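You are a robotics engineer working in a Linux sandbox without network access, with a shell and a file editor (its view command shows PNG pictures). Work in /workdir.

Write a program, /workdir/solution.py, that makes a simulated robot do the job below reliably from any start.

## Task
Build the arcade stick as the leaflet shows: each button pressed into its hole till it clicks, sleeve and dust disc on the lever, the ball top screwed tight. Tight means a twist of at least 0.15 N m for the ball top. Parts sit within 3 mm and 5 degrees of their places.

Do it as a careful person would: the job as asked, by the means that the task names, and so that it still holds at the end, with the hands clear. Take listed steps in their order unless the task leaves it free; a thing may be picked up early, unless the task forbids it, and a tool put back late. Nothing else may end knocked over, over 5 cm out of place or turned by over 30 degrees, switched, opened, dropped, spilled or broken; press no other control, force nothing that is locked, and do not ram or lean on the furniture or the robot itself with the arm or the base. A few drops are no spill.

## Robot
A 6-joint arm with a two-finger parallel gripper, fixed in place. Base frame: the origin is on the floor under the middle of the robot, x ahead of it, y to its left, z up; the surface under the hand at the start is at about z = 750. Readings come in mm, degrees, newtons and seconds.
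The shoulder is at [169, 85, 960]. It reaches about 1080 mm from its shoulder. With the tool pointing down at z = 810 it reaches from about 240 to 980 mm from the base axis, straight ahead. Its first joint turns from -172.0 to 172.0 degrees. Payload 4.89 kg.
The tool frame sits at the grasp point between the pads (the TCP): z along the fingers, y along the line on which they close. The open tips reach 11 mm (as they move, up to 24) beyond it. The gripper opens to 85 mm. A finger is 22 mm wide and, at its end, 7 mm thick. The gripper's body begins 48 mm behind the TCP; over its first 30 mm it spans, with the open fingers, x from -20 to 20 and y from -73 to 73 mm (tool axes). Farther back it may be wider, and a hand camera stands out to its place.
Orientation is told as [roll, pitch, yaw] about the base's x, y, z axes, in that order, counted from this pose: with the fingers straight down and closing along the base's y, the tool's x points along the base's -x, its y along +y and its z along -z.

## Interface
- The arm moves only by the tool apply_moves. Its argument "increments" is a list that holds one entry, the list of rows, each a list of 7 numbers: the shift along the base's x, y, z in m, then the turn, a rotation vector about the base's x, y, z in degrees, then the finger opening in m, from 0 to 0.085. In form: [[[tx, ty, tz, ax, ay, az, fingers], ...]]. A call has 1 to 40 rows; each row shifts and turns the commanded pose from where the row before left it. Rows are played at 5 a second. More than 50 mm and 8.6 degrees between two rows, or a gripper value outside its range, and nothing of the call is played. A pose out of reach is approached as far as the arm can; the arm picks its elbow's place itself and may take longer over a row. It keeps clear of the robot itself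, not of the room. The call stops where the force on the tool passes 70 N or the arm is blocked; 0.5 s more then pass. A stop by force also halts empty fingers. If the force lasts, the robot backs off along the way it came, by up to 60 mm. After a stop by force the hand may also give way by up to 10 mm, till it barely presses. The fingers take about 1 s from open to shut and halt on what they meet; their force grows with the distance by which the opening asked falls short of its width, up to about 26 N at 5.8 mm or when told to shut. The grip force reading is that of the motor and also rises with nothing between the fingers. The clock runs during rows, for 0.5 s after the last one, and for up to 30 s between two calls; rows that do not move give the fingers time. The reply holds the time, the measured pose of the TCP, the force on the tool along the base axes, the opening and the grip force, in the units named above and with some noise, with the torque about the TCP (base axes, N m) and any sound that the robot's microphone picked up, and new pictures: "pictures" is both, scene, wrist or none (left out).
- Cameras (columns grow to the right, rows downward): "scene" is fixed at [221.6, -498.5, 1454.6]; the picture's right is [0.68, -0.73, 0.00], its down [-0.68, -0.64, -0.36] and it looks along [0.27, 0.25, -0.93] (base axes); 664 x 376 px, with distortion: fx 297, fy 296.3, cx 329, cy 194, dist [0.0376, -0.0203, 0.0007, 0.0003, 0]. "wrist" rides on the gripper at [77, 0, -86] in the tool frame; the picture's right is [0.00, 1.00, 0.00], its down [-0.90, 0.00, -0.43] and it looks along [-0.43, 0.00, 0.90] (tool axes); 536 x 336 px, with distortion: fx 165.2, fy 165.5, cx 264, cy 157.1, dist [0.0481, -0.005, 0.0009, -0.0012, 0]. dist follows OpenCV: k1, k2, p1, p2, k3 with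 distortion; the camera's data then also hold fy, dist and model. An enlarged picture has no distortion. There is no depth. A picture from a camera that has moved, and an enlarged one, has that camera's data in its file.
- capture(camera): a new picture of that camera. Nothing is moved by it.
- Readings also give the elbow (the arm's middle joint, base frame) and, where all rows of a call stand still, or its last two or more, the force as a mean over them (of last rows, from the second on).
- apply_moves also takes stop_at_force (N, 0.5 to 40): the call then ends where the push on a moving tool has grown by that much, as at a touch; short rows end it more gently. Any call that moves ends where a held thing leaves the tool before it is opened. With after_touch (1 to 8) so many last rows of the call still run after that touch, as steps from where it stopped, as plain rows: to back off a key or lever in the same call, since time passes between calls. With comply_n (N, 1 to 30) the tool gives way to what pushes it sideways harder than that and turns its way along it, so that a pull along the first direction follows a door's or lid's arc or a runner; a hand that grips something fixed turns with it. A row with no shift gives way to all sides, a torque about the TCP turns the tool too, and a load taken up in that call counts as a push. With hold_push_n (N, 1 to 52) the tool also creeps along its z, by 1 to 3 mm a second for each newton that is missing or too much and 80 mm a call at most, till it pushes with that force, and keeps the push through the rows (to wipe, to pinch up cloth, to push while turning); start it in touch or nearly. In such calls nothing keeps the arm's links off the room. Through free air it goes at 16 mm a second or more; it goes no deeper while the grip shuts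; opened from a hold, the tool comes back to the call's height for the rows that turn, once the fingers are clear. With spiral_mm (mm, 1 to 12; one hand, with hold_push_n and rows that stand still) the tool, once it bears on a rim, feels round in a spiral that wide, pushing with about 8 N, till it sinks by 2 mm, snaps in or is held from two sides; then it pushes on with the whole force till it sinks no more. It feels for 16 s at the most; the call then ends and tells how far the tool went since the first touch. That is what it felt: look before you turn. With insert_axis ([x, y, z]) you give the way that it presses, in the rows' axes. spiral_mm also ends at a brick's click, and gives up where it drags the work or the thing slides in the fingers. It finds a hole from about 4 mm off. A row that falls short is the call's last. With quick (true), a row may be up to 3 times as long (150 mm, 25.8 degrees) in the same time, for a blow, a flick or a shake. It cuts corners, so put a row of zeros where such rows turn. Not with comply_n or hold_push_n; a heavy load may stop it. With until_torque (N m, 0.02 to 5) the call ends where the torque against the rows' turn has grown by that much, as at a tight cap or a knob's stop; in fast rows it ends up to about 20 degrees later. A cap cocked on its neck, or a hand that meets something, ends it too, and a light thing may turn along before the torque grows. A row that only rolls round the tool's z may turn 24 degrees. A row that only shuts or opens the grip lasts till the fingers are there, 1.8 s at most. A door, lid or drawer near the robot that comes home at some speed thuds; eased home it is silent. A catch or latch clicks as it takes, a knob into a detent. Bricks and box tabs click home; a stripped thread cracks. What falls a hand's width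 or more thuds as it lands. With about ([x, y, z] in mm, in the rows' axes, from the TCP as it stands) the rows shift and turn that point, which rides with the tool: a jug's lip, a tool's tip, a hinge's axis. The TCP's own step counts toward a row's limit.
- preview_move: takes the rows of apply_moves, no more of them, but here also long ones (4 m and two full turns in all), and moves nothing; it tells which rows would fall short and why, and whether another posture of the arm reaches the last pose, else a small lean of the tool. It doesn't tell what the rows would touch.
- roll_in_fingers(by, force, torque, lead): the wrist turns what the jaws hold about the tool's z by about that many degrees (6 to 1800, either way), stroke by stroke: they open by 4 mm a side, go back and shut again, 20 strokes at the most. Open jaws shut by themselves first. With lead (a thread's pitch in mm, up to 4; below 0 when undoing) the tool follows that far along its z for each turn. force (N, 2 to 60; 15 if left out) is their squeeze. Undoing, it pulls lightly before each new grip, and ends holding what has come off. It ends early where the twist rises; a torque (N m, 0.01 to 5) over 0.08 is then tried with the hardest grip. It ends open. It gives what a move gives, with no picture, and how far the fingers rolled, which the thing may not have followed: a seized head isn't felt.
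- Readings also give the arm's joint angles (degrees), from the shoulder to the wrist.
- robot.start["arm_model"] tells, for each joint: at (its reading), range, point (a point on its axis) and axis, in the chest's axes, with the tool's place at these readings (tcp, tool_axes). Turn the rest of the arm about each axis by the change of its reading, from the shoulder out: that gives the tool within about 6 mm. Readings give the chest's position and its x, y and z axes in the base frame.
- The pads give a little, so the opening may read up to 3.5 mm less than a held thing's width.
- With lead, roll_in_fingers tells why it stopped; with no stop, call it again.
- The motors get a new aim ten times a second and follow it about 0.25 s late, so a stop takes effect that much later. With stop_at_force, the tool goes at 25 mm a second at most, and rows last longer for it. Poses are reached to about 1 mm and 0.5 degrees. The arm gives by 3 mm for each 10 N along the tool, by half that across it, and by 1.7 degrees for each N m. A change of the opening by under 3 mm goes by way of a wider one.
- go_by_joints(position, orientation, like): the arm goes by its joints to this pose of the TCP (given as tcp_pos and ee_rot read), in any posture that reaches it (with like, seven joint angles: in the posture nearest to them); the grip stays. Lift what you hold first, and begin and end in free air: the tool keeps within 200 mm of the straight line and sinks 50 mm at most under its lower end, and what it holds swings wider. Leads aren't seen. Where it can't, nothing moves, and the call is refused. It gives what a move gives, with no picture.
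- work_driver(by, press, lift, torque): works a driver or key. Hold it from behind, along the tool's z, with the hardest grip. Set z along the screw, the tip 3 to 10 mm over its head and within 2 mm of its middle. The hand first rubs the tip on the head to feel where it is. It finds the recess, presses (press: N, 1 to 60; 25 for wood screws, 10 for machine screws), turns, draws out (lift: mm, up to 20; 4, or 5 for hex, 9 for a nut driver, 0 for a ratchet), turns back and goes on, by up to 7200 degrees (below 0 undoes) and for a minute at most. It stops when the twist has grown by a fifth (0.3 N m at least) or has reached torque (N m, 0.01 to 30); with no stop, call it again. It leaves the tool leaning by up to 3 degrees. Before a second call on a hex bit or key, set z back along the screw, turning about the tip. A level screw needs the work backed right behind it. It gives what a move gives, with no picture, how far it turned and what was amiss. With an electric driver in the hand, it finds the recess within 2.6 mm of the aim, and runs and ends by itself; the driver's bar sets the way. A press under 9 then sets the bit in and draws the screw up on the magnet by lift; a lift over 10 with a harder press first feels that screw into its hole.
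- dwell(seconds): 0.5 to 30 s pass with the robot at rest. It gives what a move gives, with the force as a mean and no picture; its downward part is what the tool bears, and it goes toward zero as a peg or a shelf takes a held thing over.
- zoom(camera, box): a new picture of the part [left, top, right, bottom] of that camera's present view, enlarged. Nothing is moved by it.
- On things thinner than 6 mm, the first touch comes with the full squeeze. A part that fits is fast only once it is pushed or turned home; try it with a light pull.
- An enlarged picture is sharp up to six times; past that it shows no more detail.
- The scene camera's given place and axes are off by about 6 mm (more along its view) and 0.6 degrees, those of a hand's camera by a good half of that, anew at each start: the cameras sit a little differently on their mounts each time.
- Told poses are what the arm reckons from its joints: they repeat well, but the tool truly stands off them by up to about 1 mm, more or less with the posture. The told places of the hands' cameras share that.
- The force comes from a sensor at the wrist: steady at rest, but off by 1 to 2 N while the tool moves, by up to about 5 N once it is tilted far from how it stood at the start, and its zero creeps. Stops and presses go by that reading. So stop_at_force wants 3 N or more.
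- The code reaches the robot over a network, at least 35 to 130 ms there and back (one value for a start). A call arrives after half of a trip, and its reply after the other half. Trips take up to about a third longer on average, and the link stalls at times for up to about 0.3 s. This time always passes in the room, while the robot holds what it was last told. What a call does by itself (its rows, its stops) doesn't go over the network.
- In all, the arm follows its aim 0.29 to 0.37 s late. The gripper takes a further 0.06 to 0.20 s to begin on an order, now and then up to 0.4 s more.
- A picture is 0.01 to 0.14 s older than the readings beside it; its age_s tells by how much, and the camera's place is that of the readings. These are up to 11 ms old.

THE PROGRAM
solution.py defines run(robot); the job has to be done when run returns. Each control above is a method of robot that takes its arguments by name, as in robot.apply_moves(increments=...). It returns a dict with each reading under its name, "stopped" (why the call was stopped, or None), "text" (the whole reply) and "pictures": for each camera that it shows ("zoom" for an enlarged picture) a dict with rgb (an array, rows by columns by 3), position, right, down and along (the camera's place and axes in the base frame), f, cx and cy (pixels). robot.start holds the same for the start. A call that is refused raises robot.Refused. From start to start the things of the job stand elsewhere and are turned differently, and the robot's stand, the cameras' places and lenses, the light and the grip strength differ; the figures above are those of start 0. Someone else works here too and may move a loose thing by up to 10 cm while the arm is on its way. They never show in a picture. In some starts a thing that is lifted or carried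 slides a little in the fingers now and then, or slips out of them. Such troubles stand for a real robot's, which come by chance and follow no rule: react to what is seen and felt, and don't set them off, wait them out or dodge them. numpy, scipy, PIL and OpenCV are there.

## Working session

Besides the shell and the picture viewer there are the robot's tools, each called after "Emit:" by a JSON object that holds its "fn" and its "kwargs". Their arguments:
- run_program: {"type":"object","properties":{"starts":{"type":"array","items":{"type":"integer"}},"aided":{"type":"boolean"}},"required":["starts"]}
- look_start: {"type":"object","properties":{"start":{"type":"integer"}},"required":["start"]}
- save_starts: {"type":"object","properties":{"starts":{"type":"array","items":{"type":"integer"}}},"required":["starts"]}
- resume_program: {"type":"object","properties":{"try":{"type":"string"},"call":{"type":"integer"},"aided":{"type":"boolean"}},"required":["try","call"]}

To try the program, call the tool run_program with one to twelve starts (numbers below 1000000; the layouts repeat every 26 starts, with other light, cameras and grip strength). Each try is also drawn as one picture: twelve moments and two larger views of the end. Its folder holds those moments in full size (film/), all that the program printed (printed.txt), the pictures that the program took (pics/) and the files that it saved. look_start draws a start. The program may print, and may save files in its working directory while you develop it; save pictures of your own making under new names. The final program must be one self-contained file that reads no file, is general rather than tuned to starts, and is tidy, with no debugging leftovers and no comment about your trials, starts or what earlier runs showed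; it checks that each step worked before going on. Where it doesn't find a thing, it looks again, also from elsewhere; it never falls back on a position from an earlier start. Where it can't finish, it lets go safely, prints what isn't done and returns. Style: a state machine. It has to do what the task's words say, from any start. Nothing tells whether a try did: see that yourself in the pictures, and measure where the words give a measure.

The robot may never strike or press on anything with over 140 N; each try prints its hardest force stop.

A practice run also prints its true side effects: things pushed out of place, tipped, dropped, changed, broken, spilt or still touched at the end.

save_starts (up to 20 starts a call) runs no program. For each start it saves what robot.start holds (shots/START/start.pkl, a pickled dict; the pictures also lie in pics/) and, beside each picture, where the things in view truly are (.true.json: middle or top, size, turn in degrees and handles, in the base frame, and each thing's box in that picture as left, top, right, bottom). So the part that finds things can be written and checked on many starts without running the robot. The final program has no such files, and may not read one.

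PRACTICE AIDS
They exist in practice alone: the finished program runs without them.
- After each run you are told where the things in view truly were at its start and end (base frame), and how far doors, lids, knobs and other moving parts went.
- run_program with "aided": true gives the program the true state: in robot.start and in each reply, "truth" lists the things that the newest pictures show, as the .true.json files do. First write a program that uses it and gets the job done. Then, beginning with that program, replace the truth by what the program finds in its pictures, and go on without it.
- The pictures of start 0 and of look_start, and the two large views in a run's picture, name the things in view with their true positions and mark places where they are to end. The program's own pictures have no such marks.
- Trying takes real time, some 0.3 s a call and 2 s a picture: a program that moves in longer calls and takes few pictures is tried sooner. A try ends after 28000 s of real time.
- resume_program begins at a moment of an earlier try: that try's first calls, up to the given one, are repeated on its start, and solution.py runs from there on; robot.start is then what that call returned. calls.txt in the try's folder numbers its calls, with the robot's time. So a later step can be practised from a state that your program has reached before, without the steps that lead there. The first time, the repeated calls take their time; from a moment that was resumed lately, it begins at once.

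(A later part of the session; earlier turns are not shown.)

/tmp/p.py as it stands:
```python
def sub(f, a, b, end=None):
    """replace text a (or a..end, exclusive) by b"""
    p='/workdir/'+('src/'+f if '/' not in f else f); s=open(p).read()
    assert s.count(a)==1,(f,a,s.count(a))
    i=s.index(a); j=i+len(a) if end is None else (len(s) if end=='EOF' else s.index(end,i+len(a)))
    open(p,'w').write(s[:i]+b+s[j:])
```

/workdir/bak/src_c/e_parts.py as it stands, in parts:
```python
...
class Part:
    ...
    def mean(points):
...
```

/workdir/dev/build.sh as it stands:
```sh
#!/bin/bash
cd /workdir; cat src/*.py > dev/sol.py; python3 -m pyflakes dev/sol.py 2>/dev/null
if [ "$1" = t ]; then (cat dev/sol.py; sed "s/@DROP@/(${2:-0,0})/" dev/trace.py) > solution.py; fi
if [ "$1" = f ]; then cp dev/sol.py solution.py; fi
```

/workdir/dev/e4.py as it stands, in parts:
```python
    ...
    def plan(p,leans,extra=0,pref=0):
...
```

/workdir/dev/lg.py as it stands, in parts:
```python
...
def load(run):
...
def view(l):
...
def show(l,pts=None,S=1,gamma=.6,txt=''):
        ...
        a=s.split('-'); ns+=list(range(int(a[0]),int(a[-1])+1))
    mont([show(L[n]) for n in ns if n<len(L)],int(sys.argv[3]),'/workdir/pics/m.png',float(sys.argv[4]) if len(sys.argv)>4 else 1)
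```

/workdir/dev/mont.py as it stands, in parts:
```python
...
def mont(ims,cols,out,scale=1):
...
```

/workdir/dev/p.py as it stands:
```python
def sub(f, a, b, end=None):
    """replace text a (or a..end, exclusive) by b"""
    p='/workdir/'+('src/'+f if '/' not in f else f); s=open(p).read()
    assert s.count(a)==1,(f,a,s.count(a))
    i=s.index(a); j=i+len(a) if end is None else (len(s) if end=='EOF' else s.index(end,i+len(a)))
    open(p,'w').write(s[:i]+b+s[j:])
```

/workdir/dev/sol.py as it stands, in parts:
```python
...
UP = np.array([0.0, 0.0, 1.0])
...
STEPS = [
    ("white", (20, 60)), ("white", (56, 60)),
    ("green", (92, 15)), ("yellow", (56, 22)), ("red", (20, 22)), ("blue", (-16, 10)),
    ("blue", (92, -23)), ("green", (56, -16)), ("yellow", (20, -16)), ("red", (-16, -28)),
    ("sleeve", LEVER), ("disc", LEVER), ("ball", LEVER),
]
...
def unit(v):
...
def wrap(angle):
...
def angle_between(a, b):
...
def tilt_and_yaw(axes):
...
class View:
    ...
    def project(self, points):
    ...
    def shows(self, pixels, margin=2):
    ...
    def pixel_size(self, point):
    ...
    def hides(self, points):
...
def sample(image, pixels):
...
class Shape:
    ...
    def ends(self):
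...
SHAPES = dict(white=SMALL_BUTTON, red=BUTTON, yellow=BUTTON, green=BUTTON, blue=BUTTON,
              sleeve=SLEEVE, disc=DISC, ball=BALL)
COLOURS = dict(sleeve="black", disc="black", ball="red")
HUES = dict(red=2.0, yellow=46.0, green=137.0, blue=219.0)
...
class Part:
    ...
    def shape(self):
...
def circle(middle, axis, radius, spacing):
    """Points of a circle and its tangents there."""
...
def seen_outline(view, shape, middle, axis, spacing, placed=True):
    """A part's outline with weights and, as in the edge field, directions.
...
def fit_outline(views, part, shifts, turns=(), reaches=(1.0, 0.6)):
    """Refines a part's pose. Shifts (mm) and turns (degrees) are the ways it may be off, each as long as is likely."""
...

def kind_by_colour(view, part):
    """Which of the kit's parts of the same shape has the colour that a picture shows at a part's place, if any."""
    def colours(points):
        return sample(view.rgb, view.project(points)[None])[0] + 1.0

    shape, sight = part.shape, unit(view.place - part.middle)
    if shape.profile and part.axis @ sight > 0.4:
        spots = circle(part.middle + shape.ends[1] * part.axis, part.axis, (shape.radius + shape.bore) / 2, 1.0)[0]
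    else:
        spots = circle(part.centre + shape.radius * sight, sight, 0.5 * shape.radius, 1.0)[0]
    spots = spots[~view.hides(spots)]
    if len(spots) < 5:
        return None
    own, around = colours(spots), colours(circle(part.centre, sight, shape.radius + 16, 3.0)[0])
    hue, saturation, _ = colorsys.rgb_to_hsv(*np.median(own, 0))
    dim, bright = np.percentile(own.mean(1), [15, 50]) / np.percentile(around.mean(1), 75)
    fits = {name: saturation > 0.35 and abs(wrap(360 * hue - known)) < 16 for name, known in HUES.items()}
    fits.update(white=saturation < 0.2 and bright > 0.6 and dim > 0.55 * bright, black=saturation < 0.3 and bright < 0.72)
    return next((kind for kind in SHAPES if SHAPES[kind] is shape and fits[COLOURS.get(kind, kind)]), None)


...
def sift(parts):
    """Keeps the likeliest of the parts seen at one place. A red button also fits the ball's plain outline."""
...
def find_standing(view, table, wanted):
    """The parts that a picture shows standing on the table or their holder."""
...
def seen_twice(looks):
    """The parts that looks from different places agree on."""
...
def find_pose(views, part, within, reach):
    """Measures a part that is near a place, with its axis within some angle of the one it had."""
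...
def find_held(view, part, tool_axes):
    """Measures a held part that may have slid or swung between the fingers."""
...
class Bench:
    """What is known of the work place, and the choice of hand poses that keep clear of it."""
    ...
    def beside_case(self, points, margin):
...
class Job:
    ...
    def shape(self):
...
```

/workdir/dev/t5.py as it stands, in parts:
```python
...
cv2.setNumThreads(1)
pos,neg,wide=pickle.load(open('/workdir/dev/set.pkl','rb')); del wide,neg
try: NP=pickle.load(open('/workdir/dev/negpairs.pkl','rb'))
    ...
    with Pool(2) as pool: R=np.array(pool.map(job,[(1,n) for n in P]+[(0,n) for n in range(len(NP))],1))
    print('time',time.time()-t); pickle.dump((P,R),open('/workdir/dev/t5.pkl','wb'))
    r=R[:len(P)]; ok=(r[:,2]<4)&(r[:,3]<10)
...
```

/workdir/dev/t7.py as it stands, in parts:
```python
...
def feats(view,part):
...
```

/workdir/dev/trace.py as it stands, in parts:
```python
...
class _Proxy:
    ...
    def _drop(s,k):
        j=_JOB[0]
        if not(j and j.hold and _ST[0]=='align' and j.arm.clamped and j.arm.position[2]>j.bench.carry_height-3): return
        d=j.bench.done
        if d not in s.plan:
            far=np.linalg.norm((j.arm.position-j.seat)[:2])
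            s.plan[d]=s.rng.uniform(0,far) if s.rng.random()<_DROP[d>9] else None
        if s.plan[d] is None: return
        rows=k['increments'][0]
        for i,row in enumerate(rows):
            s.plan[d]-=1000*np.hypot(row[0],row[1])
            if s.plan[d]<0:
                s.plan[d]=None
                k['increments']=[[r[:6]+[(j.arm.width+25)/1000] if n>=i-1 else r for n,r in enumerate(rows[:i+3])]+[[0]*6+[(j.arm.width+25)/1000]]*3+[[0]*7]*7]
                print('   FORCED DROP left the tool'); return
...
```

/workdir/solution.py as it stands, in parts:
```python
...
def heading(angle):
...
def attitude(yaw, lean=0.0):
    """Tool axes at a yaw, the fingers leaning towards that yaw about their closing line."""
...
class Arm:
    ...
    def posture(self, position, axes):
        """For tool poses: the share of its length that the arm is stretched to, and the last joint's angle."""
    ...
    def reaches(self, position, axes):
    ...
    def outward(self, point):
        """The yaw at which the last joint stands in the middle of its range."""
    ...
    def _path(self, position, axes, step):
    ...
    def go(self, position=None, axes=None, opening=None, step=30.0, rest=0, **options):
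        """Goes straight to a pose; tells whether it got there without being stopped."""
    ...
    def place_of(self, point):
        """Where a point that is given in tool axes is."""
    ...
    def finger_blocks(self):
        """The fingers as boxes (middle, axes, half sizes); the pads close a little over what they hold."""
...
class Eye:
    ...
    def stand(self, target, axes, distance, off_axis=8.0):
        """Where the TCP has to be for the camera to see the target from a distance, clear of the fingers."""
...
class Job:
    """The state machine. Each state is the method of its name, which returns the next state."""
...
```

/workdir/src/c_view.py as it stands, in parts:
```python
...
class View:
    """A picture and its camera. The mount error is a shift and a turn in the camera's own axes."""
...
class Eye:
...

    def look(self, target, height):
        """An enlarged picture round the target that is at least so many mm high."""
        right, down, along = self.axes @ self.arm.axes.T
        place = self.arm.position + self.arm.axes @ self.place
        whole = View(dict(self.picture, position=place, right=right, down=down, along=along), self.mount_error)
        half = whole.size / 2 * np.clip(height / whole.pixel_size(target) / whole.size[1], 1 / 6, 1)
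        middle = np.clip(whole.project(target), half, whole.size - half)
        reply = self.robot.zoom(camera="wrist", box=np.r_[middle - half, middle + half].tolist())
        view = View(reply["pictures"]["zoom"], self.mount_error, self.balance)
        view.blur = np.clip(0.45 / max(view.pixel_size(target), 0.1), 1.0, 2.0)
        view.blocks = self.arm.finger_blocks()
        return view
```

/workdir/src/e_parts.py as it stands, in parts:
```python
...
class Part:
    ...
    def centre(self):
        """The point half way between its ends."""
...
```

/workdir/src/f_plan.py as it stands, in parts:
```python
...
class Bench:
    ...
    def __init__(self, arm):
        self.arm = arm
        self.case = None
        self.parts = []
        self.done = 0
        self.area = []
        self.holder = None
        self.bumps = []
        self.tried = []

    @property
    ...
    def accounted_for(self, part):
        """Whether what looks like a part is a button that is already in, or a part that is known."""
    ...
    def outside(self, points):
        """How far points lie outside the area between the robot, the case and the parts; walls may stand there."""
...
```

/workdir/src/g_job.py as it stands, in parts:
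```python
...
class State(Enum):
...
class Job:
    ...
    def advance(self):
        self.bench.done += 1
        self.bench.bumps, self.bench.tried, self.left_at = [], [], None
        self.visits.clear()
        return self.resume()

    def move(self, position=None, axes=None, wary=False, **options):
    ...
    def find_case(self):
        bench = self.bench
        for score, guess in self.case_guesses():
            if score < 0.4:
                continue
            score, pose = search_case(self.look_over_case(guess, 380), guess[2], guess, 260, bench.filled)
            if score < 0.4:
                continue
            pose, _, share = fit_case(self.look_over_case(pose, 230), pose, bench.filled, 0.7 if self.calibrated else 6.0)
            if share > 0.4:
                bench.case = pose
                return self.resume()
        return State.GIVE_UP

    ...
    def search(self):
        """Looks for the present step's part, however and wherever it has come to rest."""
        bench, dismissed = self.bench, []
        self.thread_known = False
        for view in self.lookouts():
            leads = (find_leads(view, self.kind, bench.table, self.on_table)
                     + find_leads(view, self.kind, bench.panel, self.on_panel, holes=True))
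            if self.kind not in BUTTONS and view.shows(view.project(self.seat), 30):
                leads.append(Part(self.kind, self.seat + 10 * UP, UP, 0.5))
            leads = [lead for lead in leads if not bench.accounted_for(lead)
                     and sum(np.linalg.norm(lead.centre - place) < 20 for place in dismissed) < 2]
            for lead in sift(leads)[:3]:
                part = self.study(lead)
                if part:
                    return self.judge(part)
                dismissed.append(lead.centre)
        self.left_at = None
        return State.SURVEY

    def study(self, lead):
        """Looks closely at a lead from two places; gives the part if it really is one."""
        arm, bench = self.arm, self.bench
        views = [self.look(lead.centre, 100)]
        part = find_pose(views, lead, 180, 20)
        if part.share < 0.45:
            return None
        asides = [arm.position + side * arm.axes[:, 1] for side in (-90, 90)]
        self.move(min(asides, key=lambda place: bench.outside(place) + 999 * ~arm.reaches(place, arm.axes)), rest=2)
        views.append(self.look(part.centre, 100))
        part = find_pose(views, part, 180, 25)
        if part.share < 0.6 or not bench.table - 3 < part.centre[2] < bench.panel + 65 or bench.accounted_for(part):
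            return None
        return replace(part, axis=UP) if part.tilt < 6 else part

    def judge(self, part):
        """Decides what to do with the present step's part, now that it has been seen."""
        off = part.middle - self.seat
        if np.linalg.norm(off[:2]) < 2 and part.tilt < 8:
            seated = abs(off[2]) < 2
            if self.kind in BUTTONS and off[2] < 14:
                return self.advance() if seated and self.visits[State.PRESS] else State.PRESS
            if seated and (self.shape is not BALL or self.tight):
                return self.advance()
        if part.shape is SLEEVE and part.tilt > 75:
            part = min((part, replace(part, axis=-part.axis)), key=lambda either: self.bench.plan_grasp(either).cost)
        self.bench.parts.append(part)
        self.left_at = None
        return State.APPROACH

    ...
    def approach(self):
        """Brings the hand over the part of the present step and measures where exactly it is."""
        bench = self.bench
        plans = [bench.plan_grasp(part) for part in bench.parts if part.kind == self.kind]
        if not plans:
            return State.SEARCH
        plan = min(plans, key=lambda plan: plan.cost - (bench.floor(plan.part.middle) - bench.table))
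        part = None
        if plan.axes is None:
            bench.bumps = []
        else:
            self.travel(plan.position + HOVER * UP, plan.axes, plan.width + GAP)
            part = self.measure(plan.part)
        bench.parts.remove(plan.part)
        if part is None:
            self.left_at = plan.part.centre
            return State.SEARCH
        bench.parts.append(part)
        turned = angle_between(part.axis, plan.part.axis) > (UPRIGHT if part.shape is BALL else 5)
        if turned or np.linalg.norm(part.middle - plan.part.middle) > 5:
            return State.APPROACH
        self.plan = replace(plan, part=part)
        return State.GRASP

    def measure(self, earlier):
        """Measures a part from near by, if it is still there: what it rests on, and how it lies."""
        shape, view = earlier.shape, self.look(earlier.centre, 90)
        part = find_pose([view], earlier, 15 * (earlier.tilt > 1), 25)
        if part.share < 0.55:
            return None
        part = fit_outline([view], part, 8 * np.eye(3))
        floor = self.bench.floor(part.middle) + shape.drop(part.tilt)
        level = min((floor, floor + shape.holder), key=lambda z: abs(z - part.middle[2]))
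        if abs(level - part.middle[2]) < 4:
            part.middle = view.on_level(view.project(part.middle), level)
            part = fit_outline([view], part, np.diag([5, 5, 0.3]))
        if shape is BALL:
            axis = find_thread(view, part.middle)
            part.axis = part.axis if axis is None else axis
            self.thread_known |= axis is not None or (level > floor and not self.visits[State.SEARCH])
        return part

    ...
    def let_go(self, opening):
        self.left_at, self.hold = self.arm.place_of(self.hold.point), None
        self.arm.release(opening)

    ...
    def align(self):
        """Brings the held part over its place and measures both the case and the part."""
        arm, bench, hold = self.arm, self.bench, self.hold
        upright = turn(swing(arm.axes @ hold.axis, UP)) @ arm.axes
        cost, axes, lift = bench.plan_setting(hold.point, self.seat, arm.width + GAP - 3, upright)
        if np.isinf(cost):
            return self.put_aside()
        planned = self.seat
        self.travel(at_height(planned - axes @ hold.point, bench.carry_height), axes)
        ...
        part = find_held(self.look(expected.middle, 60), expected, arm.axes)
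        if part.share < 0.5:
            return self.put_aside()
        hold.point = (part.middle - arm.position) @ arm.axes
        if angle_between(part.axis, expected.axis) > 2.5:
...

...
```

```bash
cd /workdir && cat > dev/t10.py <<'E'
"""regression: survey, measure, held, check"""
from lg import *
from multiprocessing import Pool
cv2.setNumThreads(1)
def job(run):
    L=load(run); b=Bench.__new__(Bench); out=dict(run=run,meas=[],held=[],chk=[],leads=[])
    S=[l for l in L if l['state']=='survey' and l['done']==0][:12]; b.case=S[0]['case']
    known=next(l for l in L if l['state']=='approach')['parts']; looks=[]
    for i in range(0,len(S),2):
        looks.append(sift([p for l in S[i:i+2] for p in find_standing(view(l),b.table,lambda p,d:b.beside_case(p,5-d))]))
    P=seen_twice(looks)
    ok=[p for p in P if any(k==p.kind and np.linalg.norm(m-p.middle)<6 for k,m,a in known)]
    out['survey']=f"{len(ok)}/{len(known)} extra {[(p.kind,round(p.share,2)) for p in P if p not in ok]} missing {[k for k,m,a in known if not any(np.linalg.norm(m-p.middle)<6 for p in ok)]} min {min(p.share for p in ok):.2f}"
    for i,l in enumerate(L):
        kind=STEPS[min(l['done'],12)][0]; v=view(l)
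        if l['state']=='approach' and l['parts'] and 'target' in l and len(out['meas'])<25:
            k,m,a=min(l['parts'],key=lambda q:np.linalg.norm(Part(*q).centre-l['target'])); e=Part(k,m,a)
            f=find_pose([v],e,15*(e.tilt>1),25); out['meas'].append((k,round(e.tilt),f.share,np.linalg.norm(f.middle-m)))
        if l['state']=='align' and l.get('height')==60:
            e=Part(kind,l['p']+l['R']@l['hold'][0],l['R']@l['hold'][1]); f=find_held(v,e,l['R'])
            out['held'].append((kind,f.share,*((f.middle-e.middle)@l['R']),angle_between(f.axis,e.axis)))
        if l['state']=='check' and l.get('height')==70:
            f=fit_outline([v],Part(kind,l['target'],UP),np.diag([.7,.7,4.]),reaches=(3.,1.5,.7))
            out['chk'].append((kind,round(float(f.share),2),round(float(np.linalg.norm(f.middle-l['target'])),1),kind_by_colour(v,f),L[min(i+1,len(L)-1)]['state'][:2]))
    return out
if __name__=='__main__':
    with Pool(2) as pool: R=pool.map(job,sys.argv[1:],1)
    for r in R: print(r['run'],r['survey'])
    for k in SHAPES:
        m=np.array([x[1:] for r in R for x in r['meas'] if x[0]==k]); h=np.array([x[1:] for r in R for x in r['held'] if x[0]==k])
        if len(m): print(k,'meas',len(m),np.sort(m[:,1])[:4],'med',np.median(m[:,1]).round(2),'| held',len(h),*((np.sort(h[:,0])[:3],'max',np.abs(h[:,1:]).max(0)) if len(h) else ()))
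    print([x for r in R for x in r['chk'] if x[1]>.4 or x[4]!='se'])
E
OMP_NUM_THREADS=1 OPENBLAS_NUM_THREADS=1 python3 dev/t10.py 014_start3{1,2,3,4} 017_start4{2,3,4,8} 017_start50
```

```text
014_start31 13/14 extra [] missing ['white'] min 0.68
014_start32 13/13 extra [] missing [] min 0.67
014_start33 13/13 extra [] missing [] min 0.69
014_start34 13/13 extra [] missing [] min 0.69
017_start42 13/13 extra [('disc', np.float64(0.77))] missing [] min 0.70
017_start43 12/13 extra [] missing ['white'] min 0.69
017_start44 13/14 extra [] missing ['white'] min 0.66
017_start48 13/13 extra [] missing [] min 0.71
017_start50 12/12 extra [('ball', np.float64(0.94))] missing [] min 0.66
white meas 25 [0. 0. 0. 0.] med 0.82 | held 6 [0.84 0.88 0.88] max [0.52 0.82 0.18 0.08]
red meas 15 [0.   0.78 0.79 0.8 ] med 0.87 | held 4 [0.86 0.88 0.93] max [0.82 1.04 0.26 0.04]
yellow meas 10 [0.82 0.85 0.87 0.87] med 0.87 | held 4 [0.9  0.91 0.94] max [1.01 0.65 0.15 0.06]
green meas 9 [0.85 0.87 0.87 0.87] med 0.89 | held 4 [0.9  0.91 0.92] max [0.32 1.06 0.3  0.03]
blue meas 11 [0.86 0.87 0.87 0.88] med 0.89 | held 4 [0.91 0.92 0.93] max [0.87 0.77 0.2  0.08]
sleeve meas 11 [0.84 0.84 0.84 0.84] med 0.86 | held 2 [0.86 0.9 ] max [0.32 0.98 0.05 0.05]
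disc meas 14 [0.82 0.83 0.83 0.83] med 0.87 | held 1 [0.96] max [0.5  0.16 0.14 0.06]
ball meas 13 [0.69 0.78 0.82 0.85] med 0.91 | held 1 [0.96] max [0.13 0.58 0.28 0.  ]
[('yellow', 0.43, 0.9, None, 'se'), ('red', 0.42, 1.0, None, 'se'), ('sleeve', 0.78, 0.3, 'sleeve', 'ap'), ('white', 0.49, 0.4, None, 'se'), ('blue', 0.41, 1.1, 'green', 'se'), ('sleeve', 0.86, 0.4, 'sleeve', 'ap'), ('disc', 0.78, 0.3, 'disc', 'ap'), ('ball', 0.96, 0.5, 'ball', 'in')]
```

```bash
cd /workdir && cat > dev/t11.py <<'E'
from lg import *
ims=[]
def tile(l,f,txt):
    v=view(l); pts=seen_outline(v,f.shape,f.middle,f.axis,2.5)[0]
    im=show(l,pts,2); q=np.rint(2*v.project(f.centre)).astype(int).clip(0,[1070,670]); im=cv2.copyMakeBorder(im,300,300,300,300,0)
    h=min(int(2*36/v.pixel_size(f.centre)),290); im=cv2.resize(im[q[1]+300-h:q[1]+300+h,q[0]+300-h:q[0]+300+h],(200,200),interpolation=cv2.INTER_AREA)
    cv2.putText(im,f"{txt} {f.kind} {f.share:.2f} {kind_by_colour(v,f)}",(3,14),0,.42,(0,255,255),1); ims.append(im)
for run in ('014_start31','017_start42','017_start43','017_start44'):
    L=load(run); b=Bench.__new__(Bench)
    S=[l for l in L if l['state']=='survey' and l['done']==0][:12]; b.case=S[0]['case']
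    known=next(l for l in L if l['state']=='approach')['parts']
    looks=[sift([p for l in S[i:i+2] for p in find_standing(view(l),b.table,lambda p,d:b.beside_case(p,5-d))]) for i in range(0,len(S),2)]
    P=seen_twice(looks)
    odd=[p for p in P if not any(k==p.kind and np.linalg.norm(m-p.middle)<6 for k,m,a in known)]+[Part(k,m,a,0) for k,m,a in known if not any(np.linalg.norm(m-p.middle)<6 for p in P)]
    for p in odd:
        for l in [l for l in S if view(l).shows(view(l).project(p.middle),15)][:2]: tile(l,p,run[-2:])
for run in ('014_start31','014_start32','014_start33','014_start34','017_start42','017_start43','017_start44','017_start48','017_start50'):
    for l in [l for l in load(run) if l['state']=='approach' and l['parts']][:25]:
        k,m,a=min(l['parts'],key=lambda q:np.linalg.norm(Part(*q).centre-l['target'])); e=Part(k,m,a)
        if k in('white','red'):
            f=find_pose([view(l)],e,15*(e.tilt>1),25)
            if f.share<.62: tile(l,f,run[-2:]+f'm{l["i"]}')
mont(ims,7,'/workdir/pics/m.png',1)
E
python3 dev/t11.py
```

```text
(no output)
```

View /workdir/pics/m.png

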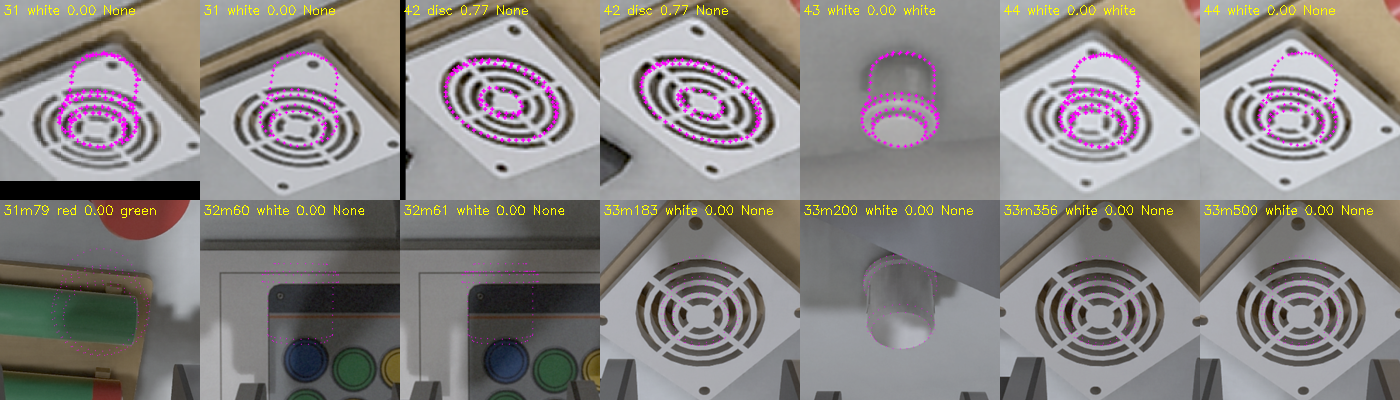

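```bash
cd /workdir && python3 - <<'E'
import sys; sys.path.insert(0,'/workdir/dev')
from p import sub
sub('e_parts.py','    def colours(points):','''    shape, sight, rings = part.shape, unit(view.place - part.middle), np.array([0.25, 0.45, 0.62])[:, None, None]
    if shape.profile and part.axis @ sight > 0.4:
        spokes = circle(0, part.axis, 1, 0.2)[0]
        spots = part.middle + shape.ends[1] * part.axis + spokes * (shape.bore + (shape.radius - shape.bore) * rings)
    else:
        spots = part.centre + shape.radius * (sight + circle(0, sight, 1, 0.2)[0] * rings)
    spots = spots[:, ~view.hides(spots[-1])]
    if spots.shape[1] < 5:
        return None
    own = sample(view.rgb, view.project(spots)) + 1.0
    around = sample(view.rgb, view.project(circle(part.centre, sight, shape.radius + 16, 3.0)[0])[None]) + 1.0
    hue, saturation, _ = colorsys.rgb_to_hsv(*np.median(own, (0, 1)))
    grey = own.mean(2) / np.percentile(around.mean(2), 75)
    brightness, texture = np.median(grey), np.percentile(np.abs(np.diff(grey, axis=0)), 70)
    fits = {name: saturation > 0.35 and abs(wrap(360 * hue - known)) < 16 for name, known in HUES.items()}
    if texture < 0.14 * max(brightness, 1):
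        fits.update(white=saturation < 0.2 and brightness > 0.5, black=saturation < 0.3 and brightness < 0.72)
''',end='    return next((kind for kind in SHAPES')
sub('e_parts.py','fits[COLOURS.get(kind, kind)]','fits.get(COLOURS.get(kind, kind))')
E
dev/build.sh; cat > dev/t12.py <<'E'
from t5 import *
src=open('/workdir/dev/sol.py').read(); s=src[src.index('def kind_by_colour'):src.index('    fits = {name')].replace('kind_by_colour','feats')+'    return saturation,brightness,texture/max(brightness,1)\n'
exec(s)
P,R=pickle.load(open('/workdir/dev/t5.pkl','rb')); out={}
for i,x in enumerate(R):
    isp=i<len(P); ls=pos[P[i]:P[i]+2] if isp else NP[i-len(P)]; kind=ls[0]['t'][0] if isp else 'white'
    if (isp and (x[2]>4 or x[3]>10)) or (not isp and i-len(P) not in (4,21)): continue
    for l in ls: out.setdefault(kind if isp else 'grille',[]).append(feats(view(l),Part(kind,x[5:8],x[8:11])))
for run in ('014_start31','014_start33','014_start34','017_start42','017_start43','017_start44','017_start48','017_start50'):
    L=load(run); known=next(l for l in L if l['state']=='approach')['parts']
    tr=[np.array(t['centre']) for l in L[:30] for t in l['truth'] or []]
    for l in [l for l in L if l['state']=='survey'][:10]:
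        v=view(l)
        for k,m,a in known:
            if k in('white','sleeve','disc') and v.shows(v.project(m),10) and tr and min(np.linalg.norm(t-m) for t in tr)<15: out.setdefault('sv '+k,[]).append(feats(v,Part(k,m,a)))
    if run=='014_start33':
        for i in (183,200,356):
            l=L[i]; k,m,a=min(l['parts'],key=lambda q:np.linalg.norm(Part(*q).centre-l['target'])); print(i,np.array(feats(view(l),Part(k,m,a))))
for k,v in out.items():
    v=np.array([x for x in v if x]); print(k,len(v),'min',v.min(0),'p90',np.percentile(v,90,axis=0),'max',v.max(0))
E
python3 dev/t12.py; OMP_NUM_THREADS=1 OPENBLAS_NUM_THREADS=1 python3 dev/t10.py 014_start3{1,3} 017_start4{2,4} | head -4
```

```text
183 [0.06 0.96 0.69]
200 [0.01 0.57 0.06]
356 [0.06 0.9  0.63]
white 38 min [0.01 0.73 0.03] p90 [0.07 1.4  0.11] max [0.12 2.14 0.14]
sleeve 10 min [0.02 0.22 0.01] p90 [0.11 0.31 0.11] max [0.11 0.33 0.11]
green 8 min [0.42 0.26 0.03] p90 [0.61 0.42 0.04] max [0.61 0.47 0.04]
yellow 10 min [0.74 0.59 0.03] p90 [0.85 0.84 0.16] max [0.85 0.86 0.16]
red 10 min [0.69 0.3  0.01] p90 [0.74 0.6  0.05] max [0.77 0.67 0.08]
blue 8 min [0.62 0.3  0.02] p90 [0.73 0.67 0.1 ] max [0.74 0.71 0.13]
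disc 8 min [0.02 0.14 0.01] p90 [0.08 0.41 0.02] max [0.1  0.58 0.02]
grille 4 min [0.06 0.88 0.49] p90 [0.1  1.08 0.77] max [0.1  1.08 0.83]
sv sleeve 34 min [0.   0.2  0.04] p90 [0.09 0.27 0.14] max [0.11 0.4  0.17]
sv disc 26 min [0.04 0.24 0.01] p90 [0.1  0.28 0.01] max [0.11 0.28 0.02]
sv white 57 min [0.01 0.83 0.02] p90 [0.09 1.34 0.04] max [0.09 1.35 0.07]
014_start31 13/14 extra [] missing ['white'] min 0.68
014_start33 13/13 extra [] missing [] min 0.69
017_start42 13/13 extra [] missing [] min 0.70
017_start44 13/14 extra [] missing ['white'] min 0.66
```

```bash
cd /workdir && python3 - <<'E'
import sys; sys.path.insert(0,'/workdir/dev')
from p import sub
sub('e_parts.py','texture < 0.14 *','texture < 0.28 *')
sub('e_parts.py','brightness > 0.5,','brightness > 0.45,')
sub('f_plan.py','''        self.bumps = []
        self.tried = []
''','''        self.bumps = []        # unseen things that the hand has met
        self.tried = []        # tool axes that have not worked out
        self.dismissed = []    # places where the part that is sought turned out not to be
''')
sub('g_job.py','self.bench.bumps, self.bench.tried, self.left_at = [], [], None','self.bench.bumps, self.bench.tried, self.bench.dismissed, self.left_at = [], [], [], None')
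sub('g_job.py','        bench, dismissed = self.bench, []\n','        bench = self.bench\n')
sub('g_job.py','for place in dismissed) < 2]','for place in bench.dismissed) < 2]')
sub('g_job.py','''                dismissed.append(lead.centre)
        self.left_at = None
''','''                bench.dismissed.append(lead.centre)
        self.left_at, bench.dismissed = None, []
''')
sub('g_job.py','''        views = [self.look(lead.centre, 100)]
''','''        view = self.look(lead.centre, 100)
        around = lead.centre + 25 * heading(np.arange(0.0, 360.0, 45.0))
        view.blocks, case = view.blocks[:-1], view.blocks[-1]

        def drawback(shift):
            unseen = view.hides(around - shift) | ~view.shows(self.eye.whole().project(around - shift))
            parallax = angle_between(view.place - lead.centre, view.place + shift - lead.centre)
            place = arm.position + shift
            return bench.outside(place) / 5 + 100 * unseen.mean() - 3 * parallax + 999 * ~arm.reaches(place, arm.axes)

        self.move(arm.position + min(85 * heading(np.arange(0.0, 360.0, 30.0)), key=drawback), rest=2)
        view.blocks.append(case)
        part = find_pose([view, self.look(lead.centre, 100)], lead, 180, 18)
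        if part.share < 0.53 or not bench.table - 3 < part.centre[2] < bench.panel + 65 or bench.accounted_for(part):
            return None
        return replace(part, axis=UP) if part.tilt < 6 else part

''',end='    def judge(')
sub('g_job.py','''        view.blocks, case = view.blocks[:-1], view.blocks[-1]

        def drawback(shift):
            unseen = view.hides(around - shift) | ~view.shows(self.eye.whole().project(around - shift))
''','''        whole = self.eye.whole()

        def drawback(shift):
            unseen = whole.hides(around - shift) | ~whole.shows(whole.project(around - shift))
''')
sub('g_job.py','        view.blocks.append(case)\n','')
sub('c_view.py','    def look(self, target, height):','''    def whole(self):
        """The camera's whole field as it stands now, with a stale picture."""
        right, down, along = self.axes @ self.arm.axes.T
        picture = dict(self.picture, position=self.arm.place_of(self.place), right=right, down=down, along=along)
        view = View(picture, self.mount_error)
        view.blocks = self.arm.finger_blocks()
        return view

    def look(self, target, height):
        """An enlarged picture round the target that is at least so many mm high."""
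        whole = self.whole()
''',end='        half = whole.size / 2')
sub('c_view.py','''        view.blocks = self.arm.finger_blocks()
        return view

''' if False else '''1.0, 2.0)
        view.blocks = self.arm.finger_blocks()
''','''1.0, 2.0)
        view.blocks = whole.blocks
''')
sub('g_job.py','''            self.left_at = plan.part.centre
            return State.SEARCH
''','''            self.left_at = plan.part.centre
            bench.dismissed.append(self.left_at)
            return State.SEARCH
''')
sub('g_job.py','        if part.share < 0.55:\n            return None\n        part = fit_outline','        if part.share < 0.5:\n            return None\n        part = fit_outline')
sub('g_job.py','''        self.left_at, self.hold = self.arm.place_of(self.hold.point), None
''','''        self.left_at, self.hold, self.bench.dismissed = self.arm.place_of(self.hold.point), None, []
''')
E
dev/build.sh t 0.5,0.9; sed -i 's/_DROP\[d>9\]/(1 if d<2 and _DROP[0] else _DROP[d>9])/' dev/trace.py; dev/build.sh t 0.25,0.9; python3 -c "
import ast;ast.parse(open('solution.py').read())"; grep -n "def study(" -A20 src/g_job.py
```

```text
257:    def study(self, lead):
258-        """Looks closely at a lead from two places; gives the part if it really is one."""
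259-        arm, bench = self.arm, self.bench
260-        view = self.look(lead.centre, 100)
261-        around = lead.centre + 25 * heading(np.arange(0.0, 360.0, 45.0))
262-        whole = self.eye.whole()
263-
264-        def drawback(shift):
265-            unseen = whole.hides(around - shift) | ~whole.shows(whole.project(around - shift))
266-            parallax = angle_between(view.place - lead.centre, view.place + shift - lead.centre)
267-            place = arm.position + shift
268-            return bench.outside(place) / 5 + 100 * unseen.mean() - 3 * parallax + 999 * ~arm.reaches(place, arm.axes)
269-
270-        self.move(arm.position + min(85 * heading(np.arange(0.0, 360.0, 30.0)), key=drawback), rest=2)
271-        part = find_pose([view, self.look(lead.centre, 100)], lead, 180, 18)
272-        if part.share < 0.53 or not bench.table - 3 < part.centre[2] < bench.panel + 65 or bench.accounted_for(part):
273-            return None
274-        return replace(part, axis=UP) if part.tilt < 6 else part
275-
276-    def judge(self, part):
277-        """Decides what to do with the present step's part, now that it has been seen."""
```

Emit:
{"fn": "run_program", "kwargs": {"starts": [31,32,33,35], "aided": true}}

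```text
start 31: the program ran to its end; ended at 3170 s after 1276 calls; force stops 0; side effects: none; picture: runs/018_start31/film.png
truly, at the start (base frame, mm): arcade stick case middle [534.0, 320.0, 792.0], turned -169.0 degrees; lever sleeve middle [603.0, 508.0, 762.0], turned -164.0 degrees; dust disc middle [832.0, 263.0, 764.0], turned -83.0 degrees; blue arcade button middle [760.0, 318.0, 766.0], turned -95.0 degrees; red arcade button middle [849.0, 621.0, 766.0], turned -1.0 degrees; yellow arcade button middle [824.0, 566.0, 766.0], turned 3.0 degrees; green arcade button middle [768.0, 661.0, 766.0], turned 16.0 degrees; red arcade button middle [763.0, 253.0, 766.0], turned 41.0 degrees; yellow arcade button middle [742.0, 393.0, 766.0], turned -15.0 degrees; green arcade button middle [721.0, 455.0, 766.0], turned -85.0 degrees; blue arcade button middle [803.0, 497.0, 766.0], turned -179.0 degrees; small white button middle [798.0, 373.0, 764.0], turned -91.0 degrees; small white button middle [646.0, 494.0, 764.0], turned -27.0 degrees; ball top middle [839.0, 206.0, 772.0], turned -83.0 degrees; thumb nut middle [575.0, 179.0, 756.0], turned -90.0 degrees; thumb nut middle [575.0, 129.0, 756.0], turned -90.0 degrees
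truly, at the end (base frame, mm): arcade stick case middle [534.0, 320.0, 792.0], turned -169.0 degrees; lever sleeve middle [607.0, 338.0, 812.0], turned 176.0 degrees; dust disc middle [687.0, 312.0, 751.0], turned -82.0 degrees; blue arcade button middle [551.0, 313.0, 792.0], turned -98.0 degrees; red arcade button middle [544.0, 351.0, 792.0], turned 30.0 degrees; yellow arcade button middle [511.0, 332.0, 792.0], turned -53.0 degrees; green arcade button middle [476.0, 325.0, 792.0], turned 82.0 degrees; red arcade button middle [518.0, 295.0, 792.0], turned -2.0 degrees; yellow arcade button middle [483.0, 288.0, 792.0], turned -87.0 degrees; green arcade button middle [446.0, 288.0, 792.0], turned -89.0 degrees; blue arcade button middle [439.0, 325.0, 792.0], turned -127.0 degrees; small white button middle [525.0, 257.0, 793.0], turned -95.0 degrees; small white button middle [490.0, 250.0, 793.0], turned 98.0 degrees; ball top middle [839.0, 206.0, 772.0], turned -83.0 degrees; arcade stick leaflet middle [1004.0, 448.0, 883.0], turned -90.0 degrees; lever parts holder middle [833.0, 252.0, 757.0], turned -83.0 degrees

start 32: the program ran to its end; ended at 1647 s after 761 calls; force stops 0; side effects: none; picture: runs/018_start32/film.png
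truly, at the start (base frame, mm): arcade stick case middle [433.0, 527.0, 792.0], turned -44.0 degrees; lever sleeve middle [624.0, 652.0, 762.0], turned -84.0 degrees; dust disc middle [644.0, 589.0, 764.0], turned -45.0 degrees; blue arcade button middle [587.0, 558.0, 766.0], turned -139.0 degrees; red arcade button middle [261.0, 691.0, 766.0], turned -3.0 degrees; yellow arcade button middle [373.0, 712.0, 766.0], turned -172.0 degrees; green arcade button middle [441.0, 795.0, 766.0], turned 62.0 degrees; red arcade button middle [513.0, 661.0, 766.0], turned -177.0 degrees; yellow arcade button middle [585.0, 678.0, 766.0], turned -21.0 degrees; green arcade button middle [314.0, 641.0, 766.0], turned -112.0 degrees; blue arcade button middle [454.0, 706.0, 766.0], turned -157.0 degrees; small white button middle [519.0, 739.0, 764.0], turned 20.0 degrees; small white button middle [341.0, 779.0, 764.0], turned -124.0 degrees; ball top middle [669.0, 502.0, 767.0], turned 43.0 degrees; thumb nut middle [563.0, 321.0, 756.0], turned -45.0 degrees; thumb nut middle [528.0, 356.0, 756.0], turned -45.0 degrees
truly, at the end (base frame, mm): arcade stick case middle [433.0, 527.0, 792.0], turned -44.0 degrees; lever sleeve middle [375.0, 576.0, 812.0], turned -90.0 degrees; dust disc middle [640.0, 516.0, 751.0], turned 52.0 degrees; blue arcade button middle [428.0, 545.0, 792.0], turned 178.0 degrees; red arcade button middle [402.0, 518.0, 792.0], turned -107.0 degrees; yellow arcade button middle [489.0, 505.0, 792.0], turned -140.0 degrees; green arcade button middle [463.0, 477.0, 792.0], turned 76.0 degrees; red arcade button middle [463.0, 529.0, 792.0], turned 133.0 degrees; yellow arcade button middle [436.0, 502.0, 792.0], turned -21.0 degrees; green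 arcade button middle [510.0, 475.0, 792.0], turned -113.0 degrees; blue arcade button middle [484.0, 447.0, 792.0], turned -156.0 degrees; small white button middle [489.0, 557.0, 793.0], turned 22.0 degrees; small white button middle [515.0, 532.0, 793.0], turned -105.0 degrees; ball top middle [669.0, 502.0, 767.0], turned 43.0 degrees; arcade stick leaflet middle [626.0, 859.0, 883.0], turned -46.0 degrees; lever parts holder middle [652.0, 581.0, 757.0], turned -45.0 degrees

start 33: the program ran to its end; ended at 1443 s after 721 calls; force stops 0; side effects: none; picture: runs/018_start33/film.png
truly, at the start (base frame, mm): arcade stick case middle [452.0, 363.0, 792.0], turned 82.0 degrees; lever sleeve middle [643.0, 372.0, 762.0], turned -42.0 degrees; dust disc middle [738.0, 330.0, 764.0], turned -84.0 degrees; blue arcade button middle [595.0, 433.0, 766.0], turned 85.0 degrees; red arcade button middle [534.0, 537.0, 766.0], turned 53.0 degrees; yellow arcade button middle [719.0, 681.0, 766.0], turned -102.0 degrees; green arcade button middle [662.0, 482.0, 766.0], turned 24.0 degrees; red arcade button middle [702.0, 424.0, 766.0], turned 89.0 degrees; yellow arcade button middle [664.0, 305.0, 766.0], turned 114.0 degrees; green arcade button middle [702.0, 545.0, 766.0], turned 107.0 degrees; blue arcade button middle [513.0, 670.0, 766.0], turned 31.0 degrees; small white button middle [509.0, 595.0, 764.0], turned -151.0 degrees; small white button middle [594.0, 293.0, 764.0], turned -143.0 degrees; ball top middle [743.0, 273.0, 772.0], turned -84.0 degrees
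truly, at the end (base frame, mm): arcade stick case middle [452.0, 363.0, 792.0], turned 82.0 degrees; lever sleeve middle [446.0, 288.0, 812.0], turned -53.0 degrees; dust disc middle [561.0, 371.0, 751.0], turned 139.0 degrees; blue arcade button middle [440.0, 349.0, 792.0], turned 134.0 degrees; red arcade button middle [478.0, 344.0, 792.0], turned -26.0 degrees; yellow arcade button middle [471.0, 381.0, 792.0], turned -107.0 degrees; green arcade button middle [476.0, 417.0, 792.0], turned 30.0 degrees; red arcade button middle [433.0, 386.0, 792.0], turned 112.0 degrees; yellow arcade button middle [438.0, 422.0, 792.0], turned 132.0 degrees; green arcade button middle [450.0, 457.0, 792.0], turned 107.0 degrees; blue arcade button middle [488.0, 451.0, 792.0], turned 119.0 degrees; small white button middle [395.0, 392.0, 793.0], turned 155.0 degrees; small white button middle [400.0, 427.0, 793.0], turned 55.0 degrees; ball top middle [743.0, 273.0, 772.0], turned -84.0 degrees; round cell middle [596.0, 171.0, 764.0], turned -90.0 degrees; thumb nut middle [525.0, 179.0, 756.0], turned -90.0 degrees

start 35: the program ran to its end; ended at 11 s after 12 calls; force stops 0; side effects: none; picture: runs/018_start35/film.png
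truly, at the start (base frame, mm): arcade stick case middle [215.0, -544.0, 792.0], turned 90.0 degrees; lever sleeve middle [594.0, -692.0, 762.0], turned 39.0 degrees; dust disc middle [165.0, -785.0, 764.0], turned -179.0 degrees; blue arcade button middle [337.0, -574.0, 766.0], turned -119.0 degrees; red arcade button middle [343.0, -450.0, 766.0], turned -2.0 degrees; yellow arcade button middle [494.0, -654.0, 766.0], turned -123.0 degrees; green arcade button middle [299.0, -708.0, 766.0], turned -75.0 degrees; red arcade button middle [184.0, -717.0, 766.0], turned -41.0 degrees; yellow arcade button middle [392.0, -621.0, 766.0], turned -82.0 degrees; green arcade button middle [383.0, -791.0, 766.0], turned -68.0 degrees; blue arcade button middle [416.0, -700.0, 766.0], turned 89.0 degrees; small white button middle [311.0, -787.0, 764.0], turned 90.0 degrees; small white button middle [438.0, -785.0, 764.0], turned 16.0 degrees; ball top middle [258.0, -772.0, 767.0], turned 20.0 degrees; fume fan leaflet middle [-100.0, -929.0, 883.0], turned 180.0 degrees; cell cover middle [-255.0, -675.0, 762.0], turned 180.0 degrees
truly, at the end (base frame, mm): arcade stick case middle [215.0, -544.0, 792.0], turned 90.0 degrees; lever sleeve middle [594.0, -692.0, 762.0], turned 39.0 degrees; dust disc middle [165.0, -785.0, 764.0], turned -179.0 degrees; blue arcade button middle [337.0, -574.0, 766.0], turned -119.0 degrees; red arcade button middle [343.0, -450.0, 766.0], turned -2.0 degrees; yellow arcade button middle [494.0, -654.0, 766.0], turned -123.0 degrees; green arcade button middle [299.0, -708.0, 766.0], turned -75.0 degrees; red arcade button middle [184.0, -717.0, 766.0], turned -41.0 degrees; yellow arcade button middle [392.0, -621.0, 766.0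], turned -82.0 degrees; green arcade button middle [383.0, -791.0, 766.0], turned -68.0 degrees; blue arcade button middle [416.0, -700.0, 766.0], turned 89.0 degrees; small white button middle [311.0, -787.0, 764.0], turned 90.0 degrees; small white button middle [438.0, -785.0, 764.0], turned 16.0 degrees; ball top middle [258.0, -772.0, 767.0], turned 20.0 degrees; fume fan leaflet middle [-100.0, -929.0, 883.0], turned 180.0 degrees; cell cover middle [-255.0, -675.0, 762.0], turned 180.0 degrees
```

```bash
cd /workdir; python3 dev/seq.py '018*'
```

```text
018_start31 END done 11 calls 1276 pics 483 t 3170.2 | [0] FC CAL SV a g l !DROP RC ck SE a g l w p [1] a SE a g SD SE a g SD a g l !DROP RC ck SE a g SD SE a g l w p [3] a g l !DROP RC ck SE a g l w p [10] a g l !DROP RC ck SE a g l w ck [11] a g l !DROP RC ck SE a SE a SE a SE a SE a SE SV a SE a SE a SE a SE a SE a RC FC a RC FC a RC FC a RC FC a RC FC a RC FC a RC FC a RC FC a RC FC a RC
018_start32 END done 11 calls 761 pics 214 t 1647.1 | [0] FC CAL SV a g l !DROP RC ck SE a SE a g l w p [1] a g l !DROP RC ck SE a g l w p [7] a g l !DROP RC ck SE a g l w p [10] a g l !DROP RC ck SE a g l w ck [11] a g l !DROP RC ck SE a SE a g !DROP a a g a g !DROP RC ck SE a g l !DROP RC ck SE a g !DROP RC ck SE a SE a g l !DROP RC ck SE a g a g a SE a SE a a a
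018_start33 END done 11 calls 721 pics 163 t 1442.9 | [0] FC CAL SV a g l !DROP RC ck SE a g l w p [1] a g l !DROP RC ck SE a g SD SE a g SD a g l w p [6] a g l !DROP RC ck SE a g SD SE a g SD a a g l w p [7] a g l !DROP RC ck SE a g l w p [8] a g l !DROP RC ck SE a g l w p [10] a g l !DROP RC ck SE a g l w ck [11] a g l !DROP RC ck SE a g l w !DROP RC ck SE a g SD a g !DROP RC ck SE a g l FC l FC l FC l FC l FC l FC l FC l FC l FC l FC l FC l !DROP RC ck SE a g 
018_start35 END done 0 calls 12 pics 5 t 11.1 | [0] FC GU
```

```bash
cd /workdir && cat runs/018_start35/printed.txt | cut -c1-150 | head -20; ls runs/018_start35/pics; python3 - <<'E'
import sys; sys.path.insert(0,'dev')
from lg import *
L=load('018_start35')
sc=cv2.imread(sorted(glob.glob('runs/018_start35/pics/*scene.png'))[0])
mont([cv2.resize(sc,(536,336))]+[show(l) for l in L],3,'/workdir/pics/m.png',.8)
E
```

```text
[0] find_case #0 t=0 pic=0
      search_case [0.69, [ 210.  -537.5  800.    90. ]]
      search_case [0.36, [ 212.5 -547.5  800.    90. ]]
      search_case [0.35, [ 212.6 -547.9  800.    90. ]]
      search_case [0.26, [ 211.5 -547.   800.    96. ]]
      search_case [0.18, [ 299.  -285.1  800.   129. ]]
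      search_case [0.14, [562.6 170.8 800.  225. ]]
    None
[0] give_up #12 t=11 pic=5
Not done: step 1, the white button at 20, 60 mm on the case.
Not done: step 2, the white button at 56, 60 mm on the case.
Not done: step 3, the green button at 92, 15 mm on the case.
Not done: step 4, the yellow button at 56, 22 mm on the case.
Not done: step 5, the red button at 20, 22 mm on the case.
Not done: step 6, the blue button at -16, 10 mm on the case.
Not done: step 7, the blue button at 92, -23 mm on the case.
Not done: step 8, the green button at 56, -16 mm on the case.
Not done: step 9, the yellow button at 20, -16 mm on the case.
Not done: step 10, the red button at -16, -28 mm on the case.
Not done: step 11, the lever sleeve at -76, -4 mm on the case.
000_scene.json
000_scene.png
000_wrist.json
000_wrist.png
001_scene.json
001_scene.png
003_zoom.json
003_zoom.png
005_zoom.json
005_zoom.png
008_zoom.json
008_zoom.png
010_zoom.json
010_zoom.png
013_zoom.json
013_zoom.png
```

View /workdir/pics/m.png

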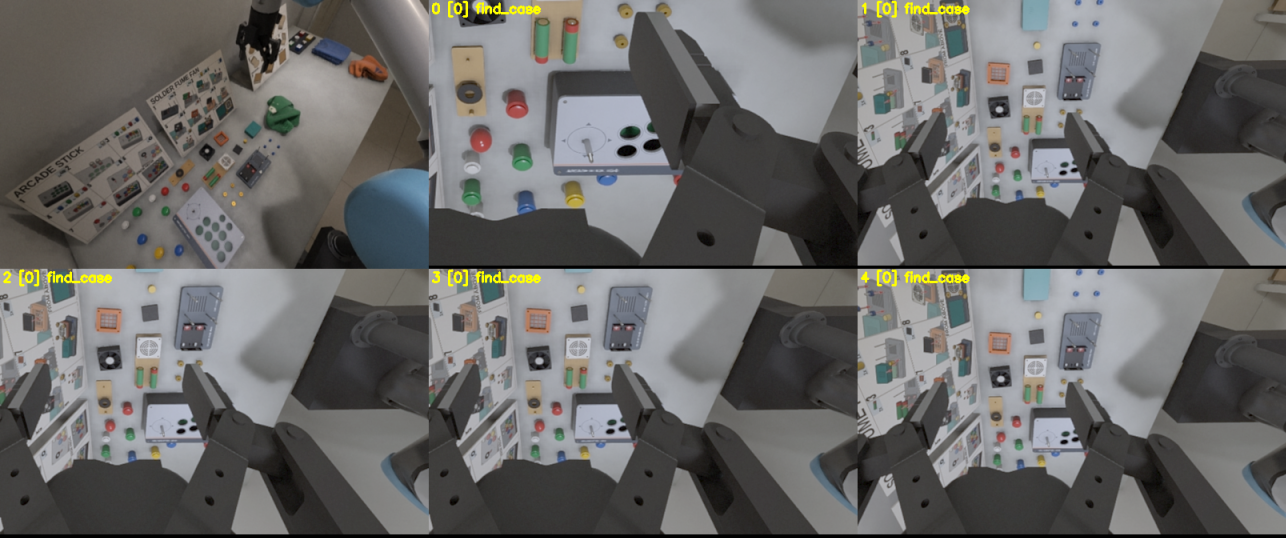

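```bash
cd /workdir && python3 - <<'E'
import sys; sys.path.insert(0,'dev')
from lg import *
L=load('018_start35')
for l in L: print(l['p'],tilt_and_yaw(l['R']))
for s in range(26):
    st=pickle.load(open(f'shots/{s}/start.pkl','rb'))
    if s in (0,9,8,18,24): print(s,st['tcp_pos'],st['ee_rot'],st['joint angles'],st['chest position'])
print([ (s,[round(x) for x in pickle.load(open(f'shots/{s}/start.pkl','rb'))['tcp_pos'][:2]]) for s in range(26)])
print(st['arm_model']['range'])
E
cat runs/018_start35/calls.txt | head -14; ls -d runs/*start9; grep -m3 -A2 find_case runs/*start9/printed.txt | cut -c1-150 | head
```

```text
[-211.3 -743.6 1114.5] (array([ 0.1, -0. ,  0. ]), np.float64(-1.1))
[-211.3 -743.6 1114.6] (array([ 0.1, -0. ,  0. ]), np.float64(-1.0))
[-211.3 -743.6 1114.6] (array([ 0.1, -0. ,  0. ]), np.float64(-1.0))
[-211.3 -743.6 1114.6] (array([ 0.1, -0. ,  0. ]), np.float64(-1.0))
[-211.3 -743.6 1114.6] (array([ 0.1, -0. ,  0. ]), np.float64(-1.0))
0 [428.9, -254.7, 1039.9] [-0.1, 0.1, 0.0] [-52.0, -6.9, 0.0, 111.7, 104.8, 90.1, -51.9] [-0.0, 0.1, 960.0]
8 [380.3, 308.3, 1102.5] [0.0, 0.0, 0.0] [26.3, -9.0, 0.0, 104.2, 95.2, 90.0, 26.3] [0.1, 0.2, 960.1]
9 [184.0, -466.2, 1103.1] [-0.1, 0.0, 0.0] [-91.2, -3.6, 0.0, 99.3, 95.8, 90.0, -91.2] [0.0, 0.2, 959.9]
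18 [160.4, -615.7, 1051.0] [0.0, 0.0, 0.0] [-93.1, 17.0, 0.0, 83.8, 100.7, 90.0, -93.1] [-0.0, -0.1, 960.0]
24 [403.6, -426.3, 1048.2] [0.0, 0.1, 0.0] [-65.3, 6.8, 0.0, 96.8, 103.5, 90.0, -65.3] [-0.3, -0.2, 960.0]
[(0, [429, -255]), (1, [-146, -762]), (2, [598, 192]), (3, [335, 382]), (4, [524, 198]), (5, [426, 220]), (6, [406, 465]), (7, [442, 375]), (8, [380, 308]), (9, [184, -466]), (10, [618, -183]), (11, [639, 46]), (12, [375, 262]), (13, [391, 337]), (14, [451, -212]), (15, [304, 364]), (16, [247, 367]), (17, [348, 499]), (18, [160, -616]), (19, [507, 234]), (20, [546, 100]), (21, [626, 64]), (22, [38, 537]), (23, [94, 445]), (24, [404, -426]), (25, [367, 497])]
[[-170.0, 170.0], [-95.0, 112.0], [0.0, 0.0], [2.0, 164.0], [-66.0, 273.0], [-170.0, 170.0], [-175.0, 175.0]]
1 0.1 s capture
2 3.1 s apply_moves
3 3.2 s zoom
4 4.5 s apply_moves
5 4.6 s zoom
6 6.6 s apply_moves
7 6.6 s zoom
8 8.4 s apply_moves
9 8.4 s zoom
10 10.2 s apply_moves
11 11.1 s apply_moves
12 11.1 s zoom
runs/009_start9
```

```bash
cd /workdir && cat > dev/x_s.py <<'E'

def run(robot):
    j=Job(robot); a=j.arm
    print('XX',robot.start['tcp_pos'],robot.start['joint angles'],a.shoulder,a.posture(a.position,a.axes),a.span)
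    axes=attitude(a.outward(np.array([210,-537.,800]))); p=j.eye.stand(np.array([210,-537.,800]),axes,320); print('XX',p,tilt_and_yaw(axes))
    path=a._path(p,axes,30); print('XX',[(q.round(0).tolist(),round(tilt_and_yaw(x)[1]),np.round(a.posture(q,x),3).tolist()) for q,x in path[:5]])
    rows=[np.r_[(p1-p0)/1000,Rotation.from_matrix(a1@a0.T).as_rotvec(degrees=True),.085].tolist() for (p0,a0),(p1,a1) in zip(path,path[1:])]
    print('XX',robot.preview_move(increments=[rows])['text'][:900])
    a.go(p,axes); print('XX',a.reply['text'][:900],a.stopped)
    print(' '*4000)
E
dev/build.sh t; cat dev/x_s.py >> solution.py
```

```text
(no output)
```

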